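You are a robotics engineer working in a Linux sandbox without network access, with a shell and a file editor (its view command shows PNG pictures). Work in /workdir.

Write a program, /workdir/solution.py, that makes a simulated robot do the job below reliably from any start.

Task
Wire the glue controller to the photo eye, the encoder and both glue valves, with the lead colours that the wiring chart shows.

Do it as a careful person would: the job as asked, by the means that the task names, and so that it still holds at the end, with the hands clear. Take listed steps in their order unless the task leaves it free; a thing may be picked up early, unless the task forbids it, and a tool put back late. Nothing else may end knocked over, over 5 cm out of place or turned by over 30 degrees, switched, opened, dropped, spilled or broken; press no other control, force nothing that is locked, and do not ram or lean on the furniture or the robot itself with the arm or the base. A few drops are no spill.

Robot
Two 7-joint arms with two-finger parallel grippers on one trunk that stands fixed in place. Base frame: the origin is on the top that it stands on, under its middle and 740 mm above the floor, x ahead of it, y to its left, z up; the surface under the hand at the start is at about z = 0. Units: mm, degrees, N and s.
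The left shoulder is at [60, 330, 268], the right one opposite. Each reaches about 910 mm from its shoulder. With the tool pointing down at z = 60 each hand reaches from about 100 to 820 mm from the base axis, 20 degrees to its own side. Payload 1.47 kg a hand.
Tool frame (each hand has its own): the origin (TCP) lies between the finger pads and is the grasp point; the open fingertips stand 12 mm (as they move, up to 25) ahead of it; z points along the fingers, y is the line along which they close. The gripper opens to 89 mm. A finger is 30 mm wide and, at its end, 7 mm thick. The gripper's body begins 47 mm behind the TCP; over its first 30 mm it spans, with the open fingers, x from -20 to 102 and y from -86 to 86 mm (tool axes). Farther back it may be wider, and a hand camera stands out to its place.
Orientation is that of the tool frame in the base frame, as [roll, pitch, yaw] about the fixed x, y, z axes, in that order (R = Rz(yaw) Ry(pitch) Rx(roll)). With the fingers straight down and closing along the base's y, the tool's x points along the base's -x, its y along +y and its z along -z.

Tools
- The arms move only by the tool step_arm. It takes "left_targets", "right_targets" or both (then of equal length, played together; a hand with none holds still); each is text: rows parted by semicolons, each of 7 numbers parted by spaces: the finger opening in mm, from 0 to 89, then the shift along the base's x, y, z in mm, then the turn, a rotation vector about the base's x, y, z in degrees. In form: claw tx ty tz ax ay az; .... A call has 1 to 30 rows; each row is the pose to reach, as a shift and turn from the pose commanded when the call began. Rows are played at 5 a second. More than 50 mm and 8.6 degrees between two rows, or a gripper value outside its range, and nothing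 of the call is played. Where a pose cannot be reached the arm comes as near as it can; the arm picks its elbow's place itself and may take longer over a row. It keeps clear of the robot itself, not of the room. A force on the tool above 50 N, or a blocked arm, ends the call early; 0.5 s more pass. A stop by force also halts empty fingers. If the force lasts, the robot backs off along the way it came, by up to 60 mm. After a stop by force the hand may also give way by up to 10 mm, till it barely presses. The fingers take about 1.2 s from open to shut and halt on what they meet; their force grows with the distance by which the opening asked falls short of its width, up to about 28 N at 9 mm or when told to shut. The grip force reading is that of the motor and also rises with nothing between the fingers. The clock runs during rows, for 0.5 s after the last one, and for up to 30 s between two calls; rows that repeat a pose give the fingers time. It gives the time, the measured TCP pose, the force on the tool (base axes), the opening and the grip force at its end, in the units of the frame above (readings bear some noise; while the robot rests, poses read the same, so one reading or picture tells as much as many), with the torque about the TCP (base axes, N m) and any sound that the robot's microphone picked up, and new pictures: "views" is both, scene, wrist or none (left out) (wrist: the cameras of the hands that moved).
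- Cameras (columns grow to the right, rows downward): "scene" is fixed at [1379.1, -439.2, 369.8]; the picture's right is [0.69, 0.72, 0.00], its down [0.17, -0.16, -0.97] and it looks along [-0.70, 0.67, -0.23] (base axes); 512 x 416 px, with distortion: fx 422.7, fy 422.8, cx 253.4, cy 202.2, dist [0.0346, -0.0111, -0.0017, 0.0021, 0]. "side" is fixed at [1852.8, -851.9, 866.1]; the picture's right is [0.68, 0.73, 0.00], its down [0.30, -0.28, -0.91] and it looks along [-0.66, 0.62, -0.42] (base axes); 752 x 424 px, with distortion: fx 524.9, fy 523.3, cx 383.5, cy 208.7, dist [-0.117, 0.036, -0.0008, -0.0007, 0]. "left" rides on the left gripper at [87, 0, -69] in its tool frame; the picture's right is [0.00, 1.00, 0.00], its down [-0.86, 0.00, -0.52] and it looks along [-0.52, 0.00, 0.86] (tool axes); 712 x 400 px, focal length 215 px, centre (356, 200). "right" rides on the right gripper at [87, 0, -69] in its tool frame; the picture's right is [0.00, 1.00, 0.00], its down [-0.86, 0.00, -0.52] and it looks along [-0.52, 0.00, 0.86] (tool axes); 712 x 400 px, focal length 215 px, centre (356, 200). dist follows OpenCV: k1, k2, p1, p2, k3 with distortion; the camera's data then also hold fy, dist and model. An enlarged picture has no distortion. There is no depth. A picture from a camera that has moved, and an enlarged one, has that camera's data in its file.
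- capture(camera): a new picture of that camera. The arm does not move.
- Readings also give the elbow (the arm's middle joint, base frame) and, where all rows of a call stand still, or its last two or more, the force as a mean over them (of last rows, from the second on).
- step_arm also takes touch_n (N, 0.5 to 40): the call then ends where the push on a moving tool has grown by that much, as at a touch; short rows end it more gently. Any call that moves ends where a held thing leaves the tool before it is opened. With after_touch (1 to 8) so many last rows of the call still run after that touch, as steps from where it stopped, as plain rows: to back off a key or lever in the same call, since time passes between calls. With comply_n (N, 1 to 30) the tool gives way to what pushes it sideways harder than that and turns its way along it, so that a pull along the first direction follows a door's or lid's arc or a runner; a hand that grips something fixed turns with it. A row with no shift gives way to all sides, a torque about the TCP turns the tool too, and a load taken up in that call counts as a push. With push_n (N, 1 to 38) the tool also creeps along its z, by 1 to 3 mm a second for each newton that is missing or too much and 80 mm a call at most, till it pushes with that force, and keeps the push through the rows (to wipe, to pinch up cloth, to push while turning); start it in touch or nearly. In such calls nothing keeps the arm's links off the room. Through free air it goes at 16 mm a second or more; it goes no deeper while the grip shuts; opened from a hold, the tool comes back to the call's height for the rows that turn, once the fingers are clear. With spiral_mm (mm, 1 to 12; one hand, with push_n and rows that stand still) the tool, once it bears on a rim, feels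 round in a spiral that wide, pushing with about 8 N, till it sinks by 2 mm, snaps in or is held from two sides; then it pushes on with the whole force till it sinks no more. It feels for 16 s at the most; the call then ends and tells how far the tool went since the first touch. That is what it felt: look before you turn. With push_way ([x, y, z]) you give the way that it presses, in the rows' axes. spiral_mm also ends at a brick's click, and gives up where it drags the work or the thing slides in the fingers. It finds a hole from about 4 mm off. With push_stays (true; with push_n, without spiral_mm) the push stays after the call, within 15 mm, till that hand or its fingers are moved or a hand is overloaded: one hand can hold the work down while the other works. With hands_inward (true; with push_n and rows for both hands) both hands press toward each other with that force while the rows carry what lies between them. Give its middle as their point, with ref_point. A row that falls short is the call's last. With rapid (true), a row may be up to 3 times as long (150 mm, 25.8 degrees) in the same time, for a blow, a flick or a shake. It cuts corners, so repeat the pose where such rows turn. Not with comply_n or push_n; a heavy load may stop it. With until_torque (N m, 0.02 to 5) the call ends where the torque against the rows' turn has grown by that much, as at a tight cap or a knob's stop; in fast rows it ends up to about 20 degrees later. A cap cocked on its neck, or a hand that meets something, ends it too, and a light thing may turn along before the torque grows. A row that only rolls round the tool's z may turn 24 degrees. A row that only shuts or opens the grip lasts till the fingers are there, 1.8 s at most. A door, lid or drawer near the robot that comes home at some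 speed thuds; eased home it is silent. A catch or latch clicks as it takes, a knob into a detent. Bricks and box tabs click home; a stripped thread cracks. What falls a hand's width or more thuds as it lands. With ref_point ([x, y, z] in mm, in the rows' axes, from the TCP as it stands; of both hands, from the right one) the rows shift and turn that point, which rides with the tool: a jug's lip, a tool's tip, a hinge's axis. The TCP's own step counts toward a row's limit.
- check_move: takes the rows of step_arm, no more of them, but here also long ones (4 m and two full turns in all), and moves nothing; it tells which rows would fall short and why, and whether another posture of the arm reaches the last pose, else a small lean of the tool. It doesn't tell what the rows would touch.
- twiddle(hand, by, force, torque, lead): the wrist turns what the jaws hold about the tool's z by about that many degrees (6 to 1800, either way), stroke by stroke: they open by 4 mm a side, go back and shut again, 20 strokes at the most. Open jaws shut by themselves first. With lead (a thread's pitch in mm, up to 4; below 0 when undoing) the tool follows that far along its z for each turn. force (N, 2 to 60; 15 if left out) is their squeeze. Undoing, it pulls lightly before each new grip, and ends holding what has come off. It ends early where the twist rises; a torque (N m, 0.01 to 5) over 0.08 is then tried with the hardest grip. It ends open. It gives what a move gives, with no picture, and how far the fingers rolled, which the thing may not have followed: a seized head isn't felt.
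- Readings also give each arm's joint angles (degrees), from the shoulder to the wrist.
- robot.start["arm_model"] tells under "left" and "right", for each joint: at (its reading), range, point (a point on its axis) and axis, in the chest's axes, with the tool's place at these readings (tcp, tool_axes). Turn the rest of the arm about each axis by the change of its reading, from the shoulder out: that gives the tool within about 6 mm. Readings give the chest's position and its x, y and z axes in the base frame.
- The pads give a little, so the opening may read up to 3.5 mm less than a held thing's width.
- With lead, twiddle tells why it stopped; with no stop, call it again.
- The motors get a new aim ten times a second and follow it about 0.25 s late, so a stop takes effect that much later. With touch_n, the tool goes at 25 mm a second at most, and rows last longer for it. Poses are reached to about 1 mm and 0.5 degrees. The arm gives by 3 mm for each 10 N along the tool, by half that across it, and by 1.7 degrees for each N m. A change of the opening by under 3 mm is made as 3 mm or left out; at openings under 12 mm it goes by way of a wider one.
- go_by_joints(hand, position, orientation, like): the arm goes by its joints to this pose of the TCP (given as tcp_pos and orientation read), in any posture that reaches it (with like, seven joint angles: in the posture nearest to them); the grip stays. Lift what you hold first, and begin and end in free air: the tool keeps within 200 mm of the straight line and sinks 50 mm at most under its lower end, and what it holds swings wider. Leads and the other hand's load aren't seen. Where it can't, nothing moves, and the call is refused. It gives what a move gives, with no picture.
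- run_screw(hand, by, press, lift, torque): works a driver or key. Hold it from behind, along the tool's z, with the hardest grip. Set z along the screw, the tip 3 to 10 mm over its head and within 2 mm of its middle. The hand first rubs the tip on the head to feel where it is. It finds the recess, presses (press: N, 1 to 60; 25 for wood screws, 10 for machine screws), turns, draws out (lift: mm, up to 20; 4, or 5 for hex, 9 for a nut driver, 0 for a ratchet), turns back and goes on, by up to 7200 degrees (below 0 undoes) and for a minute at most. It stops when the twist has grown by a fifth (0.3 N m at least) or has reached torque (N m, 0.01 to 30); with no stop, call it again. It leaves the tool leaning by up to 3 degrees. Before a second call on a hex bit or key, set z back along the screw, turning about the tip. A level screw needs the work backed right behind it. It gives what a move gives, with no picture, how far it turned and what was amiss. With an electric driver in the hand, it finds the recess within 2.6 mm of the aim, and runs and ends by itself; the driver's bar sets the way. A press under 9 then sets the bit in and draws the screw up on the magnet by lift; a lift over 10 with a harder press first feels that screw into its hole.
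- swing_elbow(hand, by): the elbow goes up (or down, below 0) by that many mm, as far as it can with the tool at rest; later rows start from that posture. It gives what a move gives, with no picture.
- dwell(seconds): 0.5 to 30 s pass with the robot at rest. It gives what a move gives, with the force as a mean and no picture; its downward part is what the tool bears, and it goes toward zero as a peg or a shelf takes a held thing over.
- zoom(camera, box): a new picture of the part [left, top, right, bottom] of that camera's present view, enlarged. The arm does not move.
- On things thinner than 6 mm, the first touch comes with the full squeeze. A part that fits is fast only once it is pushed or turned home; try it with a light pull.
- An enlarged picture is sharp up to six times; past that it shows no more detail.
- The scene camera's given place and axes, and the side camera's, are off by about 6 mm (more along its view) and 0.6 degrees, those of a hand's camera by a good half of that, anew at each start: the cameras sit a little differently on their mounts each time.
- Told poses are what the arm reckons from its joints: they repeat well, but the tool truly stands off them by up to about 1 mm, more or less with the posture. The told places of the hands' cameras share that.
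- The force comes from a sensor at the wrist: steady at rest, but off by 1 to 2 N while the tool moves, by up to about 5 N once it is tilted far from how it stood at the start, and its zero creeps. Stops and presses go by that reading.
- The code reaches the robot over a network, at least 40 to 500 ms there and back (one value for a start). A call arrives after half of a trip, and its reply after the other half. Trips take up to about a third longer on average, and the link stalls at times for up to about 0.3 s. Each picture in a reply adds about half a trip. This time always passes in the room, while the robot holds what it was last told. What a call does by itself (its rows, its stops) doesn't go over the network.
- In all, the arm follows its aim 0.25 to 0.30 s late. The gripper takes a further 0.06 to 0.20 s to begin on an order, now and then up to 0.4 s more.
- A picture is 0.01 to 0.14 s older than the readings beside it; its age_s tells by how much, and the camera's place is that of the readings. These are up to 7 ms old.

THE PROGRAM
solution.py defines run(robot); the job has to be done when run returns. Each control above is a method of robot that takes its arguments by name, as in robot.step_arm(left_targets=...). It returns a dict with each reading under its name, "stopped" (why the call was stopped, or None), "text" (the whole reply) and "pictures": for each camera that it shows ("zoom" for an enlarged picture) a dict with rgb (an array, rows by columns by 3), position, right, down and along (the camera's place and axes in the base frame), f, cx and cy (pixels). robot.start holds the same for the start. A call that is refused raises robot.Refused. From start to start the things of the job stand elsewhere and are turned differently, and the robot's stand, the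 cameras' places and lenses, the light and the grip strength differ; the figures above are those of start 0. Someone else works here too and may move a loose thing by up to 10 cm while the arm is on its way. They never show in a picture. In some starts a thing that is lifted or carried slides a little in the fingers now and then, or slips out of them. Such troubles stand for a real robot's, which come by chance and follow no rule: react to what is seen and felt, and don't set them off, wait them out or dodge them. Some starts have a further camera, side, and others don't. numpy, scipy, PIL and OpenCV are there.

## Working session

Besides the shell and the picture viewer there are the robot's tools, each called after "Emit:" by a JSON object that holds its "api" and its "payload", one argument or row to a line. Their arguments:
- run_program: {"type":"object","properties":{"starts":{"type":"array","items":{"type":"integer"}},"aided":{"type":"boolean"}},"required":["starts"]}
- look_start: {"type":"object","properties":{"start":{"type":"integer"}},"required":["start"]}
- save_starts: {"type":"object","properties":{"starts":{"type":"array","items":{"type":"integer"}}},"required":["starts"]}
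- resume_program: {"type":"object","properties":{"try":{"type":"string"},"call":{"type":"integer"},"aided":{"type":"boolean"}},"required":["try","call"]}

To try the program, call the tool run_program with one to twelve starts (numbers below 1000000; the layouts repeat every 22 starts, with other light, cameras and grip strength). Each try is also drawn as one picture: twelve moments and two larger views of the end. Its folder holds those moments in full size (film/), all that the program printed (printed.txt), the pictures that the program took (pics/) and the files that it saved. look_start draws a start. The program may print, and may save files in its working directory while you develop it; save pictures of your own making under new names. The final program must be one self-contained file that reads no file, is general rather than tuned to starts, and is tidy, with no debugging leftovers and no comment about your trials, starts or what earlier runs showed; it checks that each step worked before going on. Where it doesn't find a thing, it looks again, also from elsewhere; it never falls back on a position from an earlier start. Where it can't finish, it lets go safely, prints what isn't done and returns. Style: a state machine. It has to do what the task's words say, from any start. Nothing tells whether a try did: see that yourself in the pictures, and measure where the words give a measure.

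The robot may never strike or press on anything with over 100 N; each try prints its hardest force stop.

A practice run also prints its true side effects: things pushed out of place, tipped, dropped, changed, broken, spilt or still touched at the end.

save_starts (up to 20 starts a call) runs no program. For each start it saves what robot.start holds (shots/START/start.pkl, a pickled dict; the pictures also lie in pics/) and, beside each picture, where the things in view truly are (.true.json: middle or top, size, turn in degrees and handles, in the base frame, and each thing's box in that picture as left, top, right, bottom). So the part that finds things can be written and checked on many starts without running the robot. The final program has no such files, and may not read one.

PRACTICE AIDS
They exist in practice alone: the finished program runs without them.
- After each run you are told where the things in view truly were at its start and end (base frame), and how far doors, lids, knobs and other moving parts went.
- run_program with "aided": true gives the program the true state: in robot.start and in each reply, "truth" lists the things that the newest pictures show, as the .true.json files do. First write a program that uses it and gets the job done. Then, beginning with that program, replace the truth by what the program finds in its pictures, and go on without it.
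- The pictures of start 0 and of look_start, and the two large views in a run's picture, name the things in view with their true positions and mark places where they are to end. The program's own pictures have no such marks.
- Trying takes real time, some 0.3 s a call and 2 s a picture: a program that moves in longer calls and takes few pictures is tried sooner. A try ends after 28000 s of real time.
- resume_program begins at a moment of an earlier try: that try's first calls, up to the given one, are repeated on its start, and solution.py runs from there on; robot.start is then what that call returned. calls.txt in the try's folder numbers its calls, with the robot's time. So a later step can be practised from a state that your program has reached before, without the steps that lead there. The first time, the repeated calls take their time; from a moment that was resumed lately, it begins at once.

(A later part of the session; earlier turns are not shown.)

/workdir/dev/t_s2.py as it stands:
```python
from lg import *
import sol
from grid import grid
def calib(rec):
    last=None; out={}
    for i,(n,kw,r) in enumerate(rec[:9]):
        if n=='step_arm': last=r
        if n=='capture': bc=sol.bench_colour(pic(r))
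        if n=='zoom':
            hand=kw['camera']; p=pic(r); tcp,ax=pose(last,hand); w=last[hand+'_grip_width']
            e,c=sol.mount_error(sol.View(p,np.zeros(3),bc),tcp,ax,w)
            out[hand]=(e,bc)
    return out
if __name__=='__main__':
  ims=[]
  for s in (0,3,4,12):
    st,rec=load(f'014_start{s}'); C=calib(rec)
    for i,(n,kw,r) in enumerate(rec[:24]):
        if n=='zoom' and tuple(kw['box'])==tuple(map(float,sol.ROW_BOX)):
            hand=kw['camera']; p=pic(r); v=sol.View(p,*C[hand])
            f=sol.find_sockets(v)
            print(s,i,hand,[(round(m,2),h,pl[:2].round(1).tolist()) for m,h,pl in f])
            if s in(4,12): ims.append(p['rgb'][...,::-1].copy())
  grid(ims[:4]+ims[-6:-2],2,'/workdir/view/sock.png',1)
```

```bash
cd /workdir && cat runs/015_start12/notes.txt | head -90; cat dev/lg.py dev/t_show.py dev/calls.py dev/replay.py
```

```text
[6] mount left [ 4.5 -0.5  5.2] 0.51
[8] mount right [-0.9 -3.8  1.8] 0.53
[11] chart [246.  74. 265.] 93.0
[11] PRINT chart: GLUE 1 - red - VALVE A
[11] PRINT chart: TRIGGER - yellow - PHOTO EYE
[11] PRINT chart: GLUE 2 - blue - VALVE B
[11] PRINT chart: SPEED - green - ENCODER
[14] {'GLUE 1': [566.6, 67.9], 'TRIGGER': [566.6, 121.9], 'GLUE 2': [566.6, 175.9], 'SPEED': [566.6, 229.9], 'VALVE A': [567.8, 364.7], 'PHOTO EYE': [566.5, -197.1], 'VALVE B': [566.2, -66.7], 'ENCODER': [568.0, 494.1]}
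[17] bench (array([ 200., -452.]), array([880., 744.]))
[17] loose 2 y(715,66,80|1.8) y(675,52,95|1.7) g(656,320,-69|1.8) g(603,301,-70|1.7) r(791,343,-70|1.8) r(739,323,-71|1.8) b(829,34,83|1.8) b(772,42,85|1.8)
[19] pick right yellow [674.1  51.9   7. ] 97 PHOTO EYE True (4, 0, False, 14.0) 0.4
[24]   closed False 0.5 [-0.7 -0.3  0.6] [-0.3 -0.4  0.1] 13.7 [ 0.5 -0.4  0.4] 
[27]   stand-off [-1.6  1.5] [-0.2  0.2] 0.8
[29]   felt True 22.4 [-1.2  1.1  0. ]
[30] STOPPED stopped in row 4 (right hand): it sank and bears again, or is held from two sides; the commanded pose is now the measured one
[30]   spiral 17.1 [ 0.   0.5 -0.6] stopped in row 4 (right hand): it sank and bears again, or is held from two sides; the commanded pose is now the measured one [-0.5  1.3  1.4  0.1  1.5 -0.2]
[31]   push True -0.2 [27.9  0.8 -5.7] [-2.5  1.1  1.8 -0.1  6.9  0.3]
[36]   done PHOTO EYE 56.8
[39] loose 2 y(713,60,93|1.7) g(656,321,-71|1.8) g(603,301,-70|1.6) r(792,343,-70|1.8) r(740,323,-68|1.8) b(829,34,83|1.8) b(773,43,88|1.8)
[41] pick left yellow [711.   58.2   7. ] 92 TRIGGER True (4, -4, False, 14.0) 0.8
[48]   closed False -0.1 [0.3 0.  1. ] [-0.9 -0.2  2.3] 13.7 [-0.4 -0.4 -0.3] 
[51]   stand-off [-1.2  0. ] [1.4 0.9] 0.83
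[53]   felt True 21.1 [0.1 0.2 1. ]
[54]   push True 1.4 [24.5  0.2 -1.4] [-1.9  0.3  1.3  0.4  5.3 -0.2]
[59]   done TRIGGER 90.5
[62] loose 2 g(655,321,-72|1.8) g(603,301,-72|1.8) r(792,344,-68|1.9) r(739,323,-68|1.8) b(829,35,82|1.8) b(772,60,77|1.8)
[64] pick left green [601.8 303.2   7. ] -70 SPEED True (4, -4, False, 14.0) 0.8
[69]   closed False 0.4 [-0.1  0.1  0.3] [-0.1  0.   0.2] 14.1 [0.6 0.2 0.3] 
[72]   stand-off [-2.4  0. ] [1.2 0.9] 0.81
[74]   felt False 21.0 [ 5.8 -0.9 -2.8]
[75]   push True -0.1 [29.7 -0.5 -4.9] [-1.2 -0.   1.1 -0.   3.3  0.1]
[80]   done SPEED 121.3
[83] loose 2 g(656,313,-101|1.7) r(740,323,-69|1.8) r(792,343,-68|1.8) b(829,35,82|1.8) b(773,60,80|1.7)
[85] pick left green [654.8 315.2   7. ] -101 ENCODER True (4, 8, False, 14.0) 4.5
[90]   closed False 0.6 [-1.   0.   1.8] [-0.9  0.6  1.3] 14.1 [ 0.7  0.1 -0.4] 
[93]   stand-off [-2.8 -0.2] [-0.2  0.7] 0.82
[95]   felt False 20.0 [ 4.1  1.6 -1.8]
[96]   push True -0.0 [28.5  0.2 -1.4] [-1.6 -0.1  1.1 -0.3  4.3  0.3]
[101]   done ENCODER 151.1
[104] loose 2 r(739,323,-71|1.8) r(791,343,-68|1.7) b(829,35,82|1.8) b(773,56,80|1.8)
[106] pick left red [736.6 326.2   7. ] -71 VALVE A True (4, 0, False, 14.0) 2.9
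[113]   closed False 1.5 [-0.4  0.2 -0.1] [-0.4  0.3 -0.1] 13.3 [-0.7  0.3  1.1] 
[116]   stand-off [-0.2  0.5] [-0.4  0.4] 0.78
[118]   felt False 20.6 [ 5.5  0.8 -1.5]
[119] STOPPED stopped in row 4 (left hand): the held thing left the tool; the commanded pose is now the measured one
[119]   push False 7.6 [-0.3  0.   0.2] [-0.3 -0.2  5.3  0.2  0.6  0.1]
[120]   push False -9.3 [35.1  1.1 -9.2] [-1.6  0.1  6.9  0.   3.6  0.2]
[123]   proud 6.0000000000000995
[126]   done VALVE A 186.0
[128] inspect VALVE A 15.600000000000065
[132]   press 5.9 True [29.8 -0.2 -1.3] [-22.7  -0.1   2.6   0.1   7.1   0.3]
[139] inspect VALVE A 1.600000000000115
[142] loose 2 r(791,343,-70|1.8) b(829,35,83|1.8) b(773,56,80|1.8)
[144] pick left red [789.1 345.2   7. ] -68 GLUE 1 True (7, 0, False, 14.0) 0.6
[150]   closed False -0.3 [-0.4  0.  -0.2] [-0.8 -0.1  2.1] 13.7 [-0.5 -0.7 -0.2] 
[154]   stand-off [-2.1  0.2] [1.  0.9] 0.78
[156]   felt False 19.7 [ 3.3 -1.6 -1.7]
[157]   push True -1.1 [27.9 -1.2 -3.5] [-1.4  0.5  1.4  0.3  4.  -0.8]
[162]   done GLUE 1 234.5
[165] loose 2 b(829,35,83|1.8) b(773,56,78|1.8)
[168] pick left blue [770.7  58.9   7. ] 80 GLUE 2 True (4, -12, False, 14.0) 1.6
[176]   closed False 0.1 [-0.8  0.4  2.5] [-1.   0.1  2.2] 14.1 [-1.2  0.  -0.3] 
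[180]   stand-off [-1.5 -0.2] [1.2 1.2] 0.83
[182]   felt False 19.9 [ 2.7 -0.7 -1.8]
[183]   push True -0.8 [27.9  0.  -2.3] [-1.6 -0.3  2.2  0.2  4.2  0.2]
[188]   done GLUE 2 271.9
[191] loose 2 b(832,39,90|1.8)
[193] pick left blue [831.5  42.2   7. ] 90 VALVE B False (-8, -24, False, 6.4) 8.5
[200]   closed False 0.4 [-1.5  0.7  2.6] [-0.1 -0.3 -0.2] 6.3 [ 0.1  0.  -0.7] 
[205]   laid [712.  15. 109. -90.  -0.  -8.]
[208] loose 2 b(798,24,71|1.5)
[210] pick right blue [797.   29.3   7. ] 71 VALVE B False (33, -8, False, 14.0) 6.1
[215]   closed False 0.7 [-1.1 -0.1  0.7] [-1.1 -0.1  0.3] 14.1 [0.3 0.2 0.7] 
[220]   laid [ 688.  -51.  100. -121.   17.   28.]
[223] loose 2 b(777,34,79|1.6)
[225] pick right blue [775.6  38.2   7. ] 77 VALVE B False (33, -4, False, 14.0) 5.5
[229]   closed False 2.3 [-0.8 -0.1  0.5] [-1.1  0.3  1.9] 14.1 [0.1 0.2 2.7] 
[234]   laid [697. -58. 102. -91.   0.  33.]
[237] loose 2 b(772,34,81|1.6)
[239] pick right blue [770.2  39.    7. ] 80 VALVE B False (33, -8, False, 14.0) 6.1
[244]   closed False 1.3 [-0.8  0.   0.2] [-0.6 -0.1  0.3] 14.1 [-0.1  0.7  0.7] 
[249]   laid [696. -58. 101. -91.   0.  33.]
[252] loose 2 b(775,33,78|1.7)
[254] pick right blue [774.   37.7   7. ] 76 VALVE B False (33, -4, False, 14.0) 5.5
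[261]   closed False 1.8 [-0.4 -0.2 -0.1] [-0.6  0.2 -0.2] 14.1 [ 0.8 -0.7  0.3] 
[266]   laid [697. -58. 100. -90.  -0.  33.]
[269] loose 2 b(774,38,80|1.6)
[271] pick right blue [774.1  39.5   7. ] 77 VALVE B False (33, -4, False, 14.0) 5.5
[276]   closed False 1.7 [-0.8  0.  -0.1] [-1.4 -0.5  1.4] 14.1 [ 0.6 -0.1  1.2] 
[281]   laid [697. -59. 100. -90.  -0.  33.]
import pickle, cv2, numpy as np, sys
sys.path.insert(0,'/workdir/dev')
def load(d):
    st, rec = pickle.load(open(f'/workdir/runs/{d}/log.pkl','rb'))
    return st, rec
def pic(reply, key=None):
    p = reply['pictures']; p = p[key] if key else next(iter(p.values()))
    rgb = p['rgb']
    if rgb.ndim < 3: rgb = cv2.imdecode(rgb, 1)
    return dict(p, rgb=rgb)
def pose(reply, hand):
    import sol
    from scipy.spatial.transform import Rotation
    ax = Rotation.from_euler('xyz',[reply[hand+'_orientation']],degrees=True).as_matrix()
    return np.array(reply[hand+'_tcp_pos']), ax[0]
def png(d, rec, i):
    """Picture of call i (1-based) without JPEG loss, if saved."""
    import glob
    p = pic(rec[i-1][2]); k = sum(len(r['pictures']) for _, _, r in rec[:i-1])
    fs = [f for f in sorted(glob.glob(f'/workdir/runs/{d}/pics/*.png')) if '/000_' not in f]
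    for f in fs[max(0, k-3):k+4]:
        im = cv2.imread(f)[..., ::-1]
        if im.shape == p['rgb'].shape and abs(im.astype(int) - p['rgb']).mean() < 4: return dict(p, rgb=im.copy())
    return p
from lg import *
from grid import grid
d=sys.argv[1]; st,rec=load(d); ims=[]
for i in map(int,sys.argv[4:]):
    while not rec[i-1][2]['pictures']: i-=1
    im=pic(rec[i-1][2])['rgb'][...,::-1].copy(); cv2.putText(im,str(i),(5,25),0,0.9,(255,0,255),2); ims.append(im)
grid(ims,int(sys.argv[2]),'/workdir/view/show.png',float(sys.argv[3]))
from lg import *
st,rec=load(sys.argv[1]); h=sys.argv[2]
for i in range(int(sys.argv[3])-1,int(sys.argv[4])):
    n,kw,r=rec[i]
    if n=='step_arm':
        t=kw.get(h+'_targets','').split('; ')
        print(i+1,len(t),t[-1],{k:v for k,v in kw.items() if 'targets' not in k and k!='push_way'} or '',r['t'],r[h+'_tcp_pos'],r[h+'_orientation'],r[h+'_ft_force'],r[h+'_grip_width'],(r['stopped'] or '')[30:70],[l for l in r['text'].split('\n') if 'heard' in l] or '')
"""Offline smoke test: feed recorded pictures to the planner."""
from lg import *
import sol
from t_s2 import calib
st,rec=load('014_start0'); C=calib(rec)
st=dict(st)
class R: start=st; Refused=ValueError
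j=sol.Job(R); c=j.cell
c.sockets={n:np.array([566.5,y,45]) for n,y in zip(['PHOTO EYE','VALVE B','GLUE 1','TRIGGER','GLUE 2','SPEED','VALVE A','ENCODER'],[-195,-65,69,123,177,231,365,494.])}
f=sol.level(np.array(10.)); c.chart=sol.Chart(np.array([270,14,265.]),np.cross(sol.UP,f),f*.5-sol.UP*.866,None)
for names,col in zip(sol.ROWS,('red','yellow','blue','green')): j.colour_of.update(dict.fromkeys(names,col))
j.views=[sol.View(png('014_start0',rec,i+1),*C[rec[i][1]['camera']]) for i in (15,16)]
c.bench=sol.bench_extent(j.views)
j.loose=[p for col in sol.HUES for p in sol.distinct([p for v in j.views for p in sol.find_plugs(v,col,*c.bench) if not c.hides(v.eye,p.at)])[:2]]
import time
for col in sol.HUES:
    j.colour=col; t=time.process_time()
    for plug in (min((p for p in j.loose if p.colour==col),key=lambda p:p.at[0]),None):
        try:
            r=j.plan_tow(plug); print(col,plug and plug.at.round(),j.task.hand,j.task.plug.at.round(),j.task.plug.heading,r.args,round(time.process_time()-t,1))
        except sol.Trouble as e: print(col,e)
j.plan(); print(j.task)
print(c.within_reach('left',np.array([640,580,185,0,-5,0.])))
for n in c.sockets:
    for h in sol.HANDS:
        if sol.serves(c,h,n,4):
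            j.task=sol.Task(0,h,None,None,n,True); p=sol.backed(j.at_socket(sol.BOOT_GRIP,-8),80); print(n,h,(c.within_reach(h,p)-p).round()[:3],c.margin(h,j.at_socket(sol.BOOT_GRIP,0),sol.hand_outline(8)).round())
```

```bash
cd /workdir && cat runs/015_start1/notes.txt | head -100; echo ------; cat runs/015_start16/notes.txt | head -100
```

```text
[6] mount left [ 1.1 -0.9 -1. ] 0.41
[8] mount right [-1.  -1.4  4.8] 0.42
[11] chart [236.  98. 265.] 90.0
[11] PRINT chart: GLUE 1 - red - VALVE A
[11] PRINT chart: TRIGGER - yellow - PHOTO EYE
[11] PRINT chart: GLUE 2 - blue - VALVE B
[11] PRINT chart: SPEED - green - ENCODER
[14] {'GLUE 1': [566.7, 70.0], 'TRIGGER': [566.7, 124.0], 'GLUE 2': [566.7, 178.0], 'SPEED': [566.7, 232.0], 'VALVE A': [568.3, 366.1], 'PHOTO EYE': [565.8, -195.0], 'VALVE B': [565.5, -64.8], 'ENCODER': [568.2, 495.6]}
[17] bench (array([ 200., -448.]), array([880., 748.]))
[17] loose 2 y(723,36,103|1.7) y(669,23,104|1.7) g(684,275,-122|1.7) g(635,304,-121|1.5) r(695,154,-59|1.8) r(647,126,-58|1.8) b(807,161,104|1.8) b(753,147,104|1.7)
[19] pick right yellow [669.1  22.6   7. ] 104 PHOTO EYE True (4, 0, False, 14.0) 0.4
[24]   closed False 1.7 [ 0.  -0.3  0.1] [-0.1 -0.3  0.4] 14.0 [ 0.3  0.8 -0.2] 
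[27]   stand-off [-3.2  1. ] [0.2 0.2] 0.87
[29]   felt True 20.9 [ 0.7 -0.6 -0.9]
[30]   push True 0.4 [25.3  0.2 -2.5] [-1.3 -0.6  1.1 -0.3  3.9  0.2]
[35]   done PHOTO EYE 49.2
[38] loose 2 y(729,6,112|1.8) g(684,276,-122|1.8) g(637,303,-118|1.5) r(695,154,-59|1.8) r(647,126,-59|1.8) b(806,161,105|1.8) b(753,147,104|1.7)
[40] pick left yellow [730.1   3.8   7. ] 111 TRIGGER False (-8, 0, False, 14.0) 3.9
[45]   closed False -0.1 [-0.2  0.   0.1] [ 0.2 -0.1  0.2] 14.0 [ 0.2 -0.6 -0.1] 
[51]   laid [668.  26. 108. -90.   0.  -8.]
[54] loose 2 y(665,14,100|1.7) g(684,275,-121|1.7) g(637,303,-119|1.5) r(695,154,-59|1.8) r(647,126,-59|1.8) b(806,160,105|1.7) b(753,147,104|1.7)
[57] pick left yellow [665.5  12.6   7. ] 99 TRIGGER True (4, 0, False, 14.0) 0.4
[64]   closed False 0.3 [-0.7  0.   2.2] [1.4 0.8 2.6] 13.7 [ 0.4 -0.2 -0.2] 
[67]   stand-off [-1.1  3.2] [ 0.7 -0.9] 0.76
[69]   felt False 19.3 [ 3.1 -0.4 -0.8]
[70]   push True -1.8 [26.4 -0.2 -0.8] [-1.6  0.8  1.3  0.5  4.5 -1. ]
[75]   done TRIGGER 106.9
[78] loose 2 g(684,276,-122|1.8) g(636,303,-119|1.5) r(695,154,-59|1.8) r(646,126,-58|1.7) b(806,161,105|1.7) b(753,147,104|1.7)
[80] pick left green [635.7 304.1   7. ] -120 SPEED True (10, 0, False, 14.0) 4.5
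[84]   closed False 2.1 [ 0.  -0.1  0.4] [-0.2  0.   0. ] 13.7 [ 0.6 -0.5  1. ] 
[87]   stand-off [-0.1  0. ] [ 1.4 -0.9] 0.78
[89]   felt True 30.1 [ 0.1  0.4 -0.1]
[90] STOPPED stopped in row 4 (left hand): it sank and bears again, or is held from two sides; the commanded pose is now the measured one
[90]   spiral 14.4 [ 1.5 -0.3 -0.4] stopped in row 4 (left hand): it sank and bears again, or is held from two sides; the commanded pose is now the measured one [-1.  -0.4  0.1 -0.3  2.7 -0.3]
[91]   push True -3.1 [26.9  0.  -1.8] [-3.5  0.2  1.4 -0.1  8.7 -0.9]
[96]   done SPEED 142.3
[99] loose 2 g(688,268,-158|1.4) r(604,96,-89|1.8) r(637,73,-91|1.7) b(807,161,105|1.7) b(753,147,105|1.7)
[101] pick left green [686.3 268.    7. ] -155 ENCODER True (4, -8, False, 14.0) 4.4
[106] STOPPED stopped in row 1 (left hand): the force on the tool passed its limit at 50 N (the readings are from after the stop); the commanded pose is now the measured one
[106]   closed False 0.8 [0.1 0.2 0.6] [0.2 0.  0.4] 3.6 [0.9 1.  0.8] 
[106] PRINT Setback: the fingers do not hold the lead as they should (3.6 mm)
[111] loose 2 g(666,244,-152|1.7) r(604,96,-88|1.8) r(633,92,-70|1.8) b(806,161,105|1.8) b(753,147,105|1.7)
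[113] pick left green [667.8 245.8   7. ] -150 ENCODER True (4, 0, False, 14.0) 4.8
[118]   closed False 0.1 [-0.5 -0.4  1.6] [-0.3 -0.3  1.6] 14.0 [-0.3  0.1 -0.3] DRAW
[121]   stand-off [ 0.3 -1. ] [-0.4 -0.5] 0.85
[123]   felt False 18.7 [ 3.2 -0.2 -0.4]
[124]   push False -8.2 [35.2  4.2 -9.3] [-1.8  0.   8.4  0.2  4.3  0.3]
[125]   push False -8.4 [35.2  0.9 -2.6] [-1.7  0.   8.3 -0.1  4.2  0.2]
[128]   proud None
[129] STOPPED stopped in row 4 (left hand): the force on the tool passed its limit at 50 N (the readings are from after the stop); the commanded pose is now the measured one
[129] PRINT Setback: a move was stopped: stopped in row 4 (left hand): the force on the tool passed its limit at 50 N (the readings are from after the stop); the commanded pose is now the measured one
[136] loose 2 g(576,508,179|1.8) r(640,372,-50|1.8) r(584,134,-96|1.5) b(807,161,105|1.7) b(753,147,105|1.7)
[138] tow left [710. 419.   2.] 128 149 [757. 302.  34. -53.   0.   0.]
[143]   closed True 1.3 [-0.3  0.   2.2] [-0.5 -0.2  2.6] 2.8 [ 0.3 -0.3  0.8] 
[147] STOPPED stopped in row 4 (left hand): the force on the tool passed its limit at 63 N (the readings are from after the stop); the commanded pose is now the measured one
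[147] PRINT Setback: a move was stopped: stopped in row 4 (left hand): the force on the tool passed its limit at 63 N (the readings are from after the stop); the commanded pose is now the measured one
[157] loose 2 g(577,508,179|1.8) r(641,370,-51|1.8) r(583,135,-96|1.6) b(806,161,105|1.7) b(753,146,106|1.7)
[159] tow left [721. 394.   2.] 120 170 [757. 262.  34. -58.   0.   0.]
[164]   closed False 1.2 [-1.8  0.1  4.5] [-0.6 -0.1  3.6] 2.5 [0.2 0.4 0.7] 
[167] PRINT Setback: a pose is out of reach
[176] loose 2 g(577,507,179|1.8) r(641,370,-51|1.8) r(583,134,-96|1.5) b(807,161,104|1.8) b(753,147,104|1.7)
[179] tow left [736. 373.   2.] 142 194 [757. 222.  34. -61.   0.   0.]
[184]   closed False 1.3 [-0.9  0.2  2.8] [ 0.3 -0.3  1.7] 2.5 [ 0.5 -0.1  0.8] 
[188] STOPPED stopped in row 4 (left hand): the force on the tool passed its limit at 63 N (the readings are from after the stop); the commanded pose is now the measured one
[188] PRINT Setback: a move was stopped: stopped in row 4 (left hand): the force on the tool passed its limit at 63 N (the readings are from after the stop); the commanded pose is now the measured one
[197] loose 2 g(576,507,179|1.8) r(641,370,-50|1.8) r(583,135,-93|1.5) b(807,161,105|1.7) b(753,147,105|1.7)
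[199] tow left [652. 467.   2.] 135 66 [717. 402.  34. -42.   0.   0.]
[204]   closed False 1.4 [-0.2  0.2  2.7] [0.  0.1 1.4] 0.0 [0.6 0.6 0.4] 
[204] PRINT Setback: the fingers do not hold the lead as they should (0.0 mm)
[209] loose 2 g(577,508,179|1.8) r(644,376,-49|1.8) r(586,146,-101|1.6) b(807,161,104|1.8) b(753,147,105|1.7)
[211] tow left [623. 488.   2.] 142 31 [697. 482.  34. -15.   0.   0.]
[214] PRINT Setback: the fingers came down on something
[219] loose 2 g(577,508,177|1.8) r(642,376,-45|1.8) r(584,148,-98|1.6) b(807,161,104|1.7) b(753,147,105|1.7)
[221] tow left [736. 328.   2.] 52 236 [757. 202.  34. -63.   0.   0.]
[226]   closed False 1.3 [-1.3  0.1  4.1] [-0.8  0.2  3.8] 3.1 [ 0.7 -0.1  0.8] 
[239] loose 2 g(577,508,179|1.8) r(642,376,-45|1.8) r(584,148,-97|1.6) b(806,161,104|1.7) b(752,147,107|1.7)
[242] tow left [723. 352.   2.] 142 201 [757. 202.  34. -63.   0.   0.]
[247]   closed False 1.4 [-1.9  0.   4.3] [-0.4 -1.4  2.8] 2.5 [-0.5  0.5  0.7] 
[251] STOPPED stopped in row 4 (left hand): the force on the tool passed its limit at 57 N (the readings are from after the stop); the commanded pose is now the measured one
[251] PRINT Setback: a move was stopped: stopped in row 4 (left hand): the force on the tool passed its limit at 57 N (the readings are from after the stop); the commanded pose is now the measured one
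[260] loose 2 r(642,376,-45|1.8) r(584,149,-101|1.7) b(806,161,105|1.8) b(752,147,107|1.7)
[262] tow left [607. 277.   2.] -112 106 [737. 342.  34.  49.   0.   0.]
[268]   closed False 1.4 [-2.5 -0.2  4.8] [-1.4  0.   4.3] 3.1 [0.2 0.9 1.1] 
[278] loose 2 r(693,442,-1|1.8) r(620,216,-147|1.8) b(807,161,104|1.8) b(752,147,108|1.8)
[280] pick left red [620.6 216.6   7. ] -145 VALVE A True (10, 0, False, 14.0) 4.0
[286]   closed False -0.1 [0.2 2.1 5. ] [-0.2  2.8  5.5] 13.7 [-0.4 -0.5 -0.1] 
[291]   stand-off [ 9.5 32. ] [-4.  -6.3] 0.28
[291] PRINT Setback: the plug has slipped in the fingers
[297] loose 2 r(687,432,-7|1.9) r(657,323,-164|1.5) b(807,161,104|1.7) b(753,147,106|1.7)
[299] pick left red [657.5 323.5   7. ] -158 VALVE A True (4, 0, False, 14.0) 4.9
[304]   closed False 1.0 [ 0.1 -0.4  1.8] [-1.1 -2.4  2.1] 13.7 [ 0.  -0.7  0.9] 
[305] PRINT Setback: the fingers do not hold the lead as they should (2.8 mm)
[309] loose 2 r(692,435,-6|1.8) r(666,301,-137|1.4) b(806,161,105|1.7) b(752,147,107|1.7)
[311] pick left red [671.1 307.5   7. ] -137 VALVE A True (4, -8, False, 14.0) 4.5
[313] pick left red [669.8 306.4   7. ] -137 VALVE A True (4, 8, False, 14.0) 3.1
[315] pick left red [669.6 306.7   7. ] -137 VALVE A True (4, -8, False, 14.0) 4.9
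[321]   closed False 2.5 [ 0.1 -0.9  2.6] [-0.1  0.5  4.3] 12.9 [0.2 1.4 3.8] 
[324]   stand-off [12.5 32. ] [-0.7 -0.5] 0.81
[324] PRINT Setback: the plug has slipped in the fingers
[332] loose 2 r(692,434,-5|1.8) r(631,364,174|1.7) b(806,161,105|1.7) b(752,146,108|1.7)
------
[6] mount left [-0.8  2.2 -1. ] 0.39
[8] mount right [-0.1 -2.1 -4.2] 0.45
[11] chart [258.  66. 265.] 95.0
[11] PRINT chart: GLUE 1 - red - VALVE A
[11] PRINT chart: TRIGGER - yellow - PHOTO EYE
[11] PRINT chart: GLUE 2 - blue - VALVE B
[11] PRINT chart: SPEED - green - ENCODER
[14] {'GLUE 1': [569.5, 69.0], 'TRIGGER': [569.5, 123.0], 'GLUE 2': [569.5, 177.0], 'SPEED': [569.5, 231.0], 'VALVE A': [569.0, 366.8], 'PHOTO EYE': [566.2, -195.0], 'VALVE B': [567.5, -65.7], 'ENCODER': [568.2, 495.9]}
[17] bench (array([ 200., -448.]), array([880., 748.]))
[17] loose 2 y(667,90,72|1.6) y(613,107,72|1.6) g(706,331,-79|1.7) g(650,322,-80|1.7) r(773,279,-73|1.8) r(827,294,-72|1.8) b(829,87,69|1.8) b(776,105,70|1.7)
[19] pick left yellow [612.3 105.    7. ] 73 PHOTO EYE False (0, 12, False, 6.4) 6.2
[21] pick left yellow [613.2 107.6   7. ] 73 PHOTO EYE False (-8, 16, False, 14.0) 6.0
[26]   closed False 0.9 [-1.   0.4  1.8] [-0.7  0.4 -0.2] 14.0 [ 0.7 -0.5  0.4] 
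[31]   laid [685.  22. 111. -90.   0.  -8.]
[34] loose 2 y(692,19,37|1.8) y(666,90,72|1.7) g(706,331,-79|1.8) g(651,322,-80|1.8) r(773,279,-74|1.8) r(826,294,-72|1.8) b(829,86,69|1.7) b(776,105,69|1.7)
[36] pick right yellow [663.1  88.3   7. ] 74 PHOTO EYE True (4, 0, False, 14.0) 0.4
[43]   closed False -0.1 [-0.3 -0.1 -0.1] [ 0.  -0.1  0.3] 14.0 [ 0.1 -0.7 -0.7] 
[46]   stand-off [-1.6  1. ] [1.8 0.7] 0.85
[48]   felt True 20.7 [-2.6 -1.4  0.7]
[49]   push True -1.5 [27.1  0.9 -4.9] [-1.8 -1.   1.8 -0.5  5.2  0.2]
[54]   done PHOTO EYE 94.6
[57] loose 2 y(727,8,60|1.7) g(706,331,-79|1.8) g(651,322,-81|1.8) r(773,279,-73|1.8) r(827,294,-72|1.8) b(829,86,69|1.7) b(776,104,70|1.7)
[59] pick left yellow [726.6   6.8   7. ] 62 TRIGGER True (7, -12, False, 14.0) 4.6
[64]   closed False 0.9 [-0.4  0.7  1. ] [-0.2  0.5 -0.3] 14.0 [ 0.1 -0.5  0.2] DRAW
[67]   stand-off [-0.9  0.2] [0.3 1.1] 0.87
[69]   felt True 20.9 [ 0.6 -0.1 -0.2]
[70]   push True -4.9 [22.5 -0.9 -2.5] [-1.9 -0.1  1.9  0.4  4.8 -0.7]
[75]   done TRIGGER 135.9
[78] loose 2 g(651,322,-80|1.8) g(706,331,-80|1.8) r(773,279,-73|1.8) r(827,294,-73|1.8) b(776,105,70|1.7) b(829,86,69|1.7)
[80] pick left green [646.6 324.3   7. ] -80 SPEED True (4, 0, False, 14.0) 0.4
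[85]   closed False 0.6 [-0.1 -0.3 -1. ] [ 0.2 -0.2 -0.8] 14.0 [ 0.3 -0.3  0.7] 
[88]   stand-off [-2. -1.] [0.  0.9] 0.9
[90]   felt False 20.1 [ 3.6 -0.6 -2.4]
[91]   push True -4.1 [28.1 -0.4 -4.3] [-1.5 -0.3  1.5  0.1  4.1 -0.2]
[96]   done SPEED 175.8
[99] loose 2 g(711,329,-100|1.8) r(827,295,-73|1.8) r(773,279,-73|1.8) b(829,86,69|1.7) b(776,105,70|1.7)
[102] pick left green [707.1 331.7   7. ] -101 ENCODER True (4, 0, False, 14.0) 0.4
[107]   closed False -0.3 [-0.3  0.1 -0.1] [-0.4  0.1 -0.1] 13.7 [ 0.4  0.4 -0.3] 
[110]   stand-off [-1.  -0.5] [1.2 0.2] 0.87
[112]   felt False 19.8 [ 3.3 -0.8 -1.2]
[113]   push True -2.8 [27.4  0.6 -2.6] [-1.4 -0.7  1.7 -0.2  4.   0.2]
[118]   done ENCODER 214.2
[121] loose 2 r(772,279,-73|1.8) r(826,294,-74|1.8) b(829,86,70|1.7) b(776,105,70|1.7)
[123] pick left red [767.  282.3   7. ] -74 VALVE A True (4, 0, False, 14.0) 0.4
[128]   closed False 1.3 [-0.3  0.  -0.5] [-0.4  0.2 -0.4] 14.0 [0.6 0.3 0.8] 
[131]   stand-off [-1.3  0.2] [ 0.7 -0.5] 0.9
[133]   felt False 19.5 [ 2.4 -1.3 -1.2]
[134]   push True -3.8 [26.6  0.1 -2.8] [-1.7 -0.8  1.3 -0.2  4.5 -0. ]
[139]   done VALVE A 252.9
[142] loose 2 r(827,294,-73|1.8) b(829,86,69|1.7) b(776,105,70|1.7)
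[144] pick left red [821.  296.9   7. ] -74 GLUE 1 True (4, 8, False, 14.0) 1.2
[153]   closed False 0.7 [-0.1  0.1  0.7] [-0.7  0.3  0.9] 14.0 [-0.1 -0.4 -0.4] 
[156]   stand-off [-2.7  0.2] [-0.2  1.1] 0.88
[158]   felt False 20.7 [ 5.2 -0.9 -2.1]
[159]   push True -1.3 [20.5  0.5  0. ] [-1.4 -0.1  1.   0.4  3.8 -0.6]
[164]   done GLUE 1 293.3
[167] loose 2 b(776,105,70|1.7) b(829,86,69|1.7)
[169] pick left blue [772.6 105.    7. ] 72 GLUE 2 True (4, -8, False, 14.0) 1.2
[175]   closed False 2.0 [-0.1 -0.8 -0.3] [-0.1 -0.1 -0.3] 13.7 [0.7 0.7 3.1] 
[178]   stand-off [-2.7 -0.8] [0.  0.9] 0.9
[180]   felt True 30.5 [-0.6 -0.3 -0.2]
[181] STOPPED stopped in row 4 (left hand): the held thing left the tool; the commanded pose is now the measured one
[181]   spiral 13.7 [-1.1 -0.6  0.5] stopped in row 4 (left hand): the held thing left the tool; the commanded pose is now the measured one [-0.3  0.1  6.2  0.3  0.7 -0.5]
[182]   push False -8.5 [31.6 -0.7 -4.4] [-1.5  0.9  7.6  0.6  3.5 -1.1]
[183]   push False -8.5 [31.9  0.8 -0.9] [-1.5  0.9  7.6  0.5  3.5 -1.1]
[186]   proud None
[188] PRINT Setback: the pin did not find the socket
[193] loose 2 b(586,208,179|1.8) b(588,150,-180|1.8)
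[193] PRINT Setback: the blue cord cannot be gripped
[196] loose 2 b(586,208,179|1.8) b(588,149,-177|1.8)
[196] PRINT Setback: the blue cord cannot be gripped
[199] loose 2 b(588,150,-180|1.8) b(586,208,179|1.7)
[199] PRINT Setback: the blue cord cannot be gripped
[202] loose 2 b(586,208,179|1.8) b(588,150,-180|1.8)
[202] PRINT Setback: the blue cord cannot be gripped
[205] loose 2 b(588,149,-179|1.8) b(586,208,179|1.8)
[205] PRINT Setback: the blue cord cannot be gripped
[208] loose 2 b(588,150,-180|1.8) b(586,208,179|1.7)
[208] PRINT Setback: the blue cord cannot be gripped
[211] loose 2 b(588,150,-180|1.8) b(586,209,179|1.8)
[211] PRINT Setback: the blue cord cannot be gripped
[214] loose 2 b(586,209,179|1.8) b(588,149,-176|1.8)
[214] PRINT Setback: the blue cord cannot be gripped
[214] loose 0
[217] inspect VALVE A 1.600000000000115
[219] inspect TRIGGER 1.600000000000115
[221] inspect ENCODER 2.0000000000001137
[223] inspect PHOTO EYE 2.800000000000111
[225] inspect SPEED 1.2000000000001165
[227] inspect GLUE 1 1.600000000000115
[227] loose 0
[228] PRINT Not done: GLUE 2 to VALVE B
[228] real 1133
```

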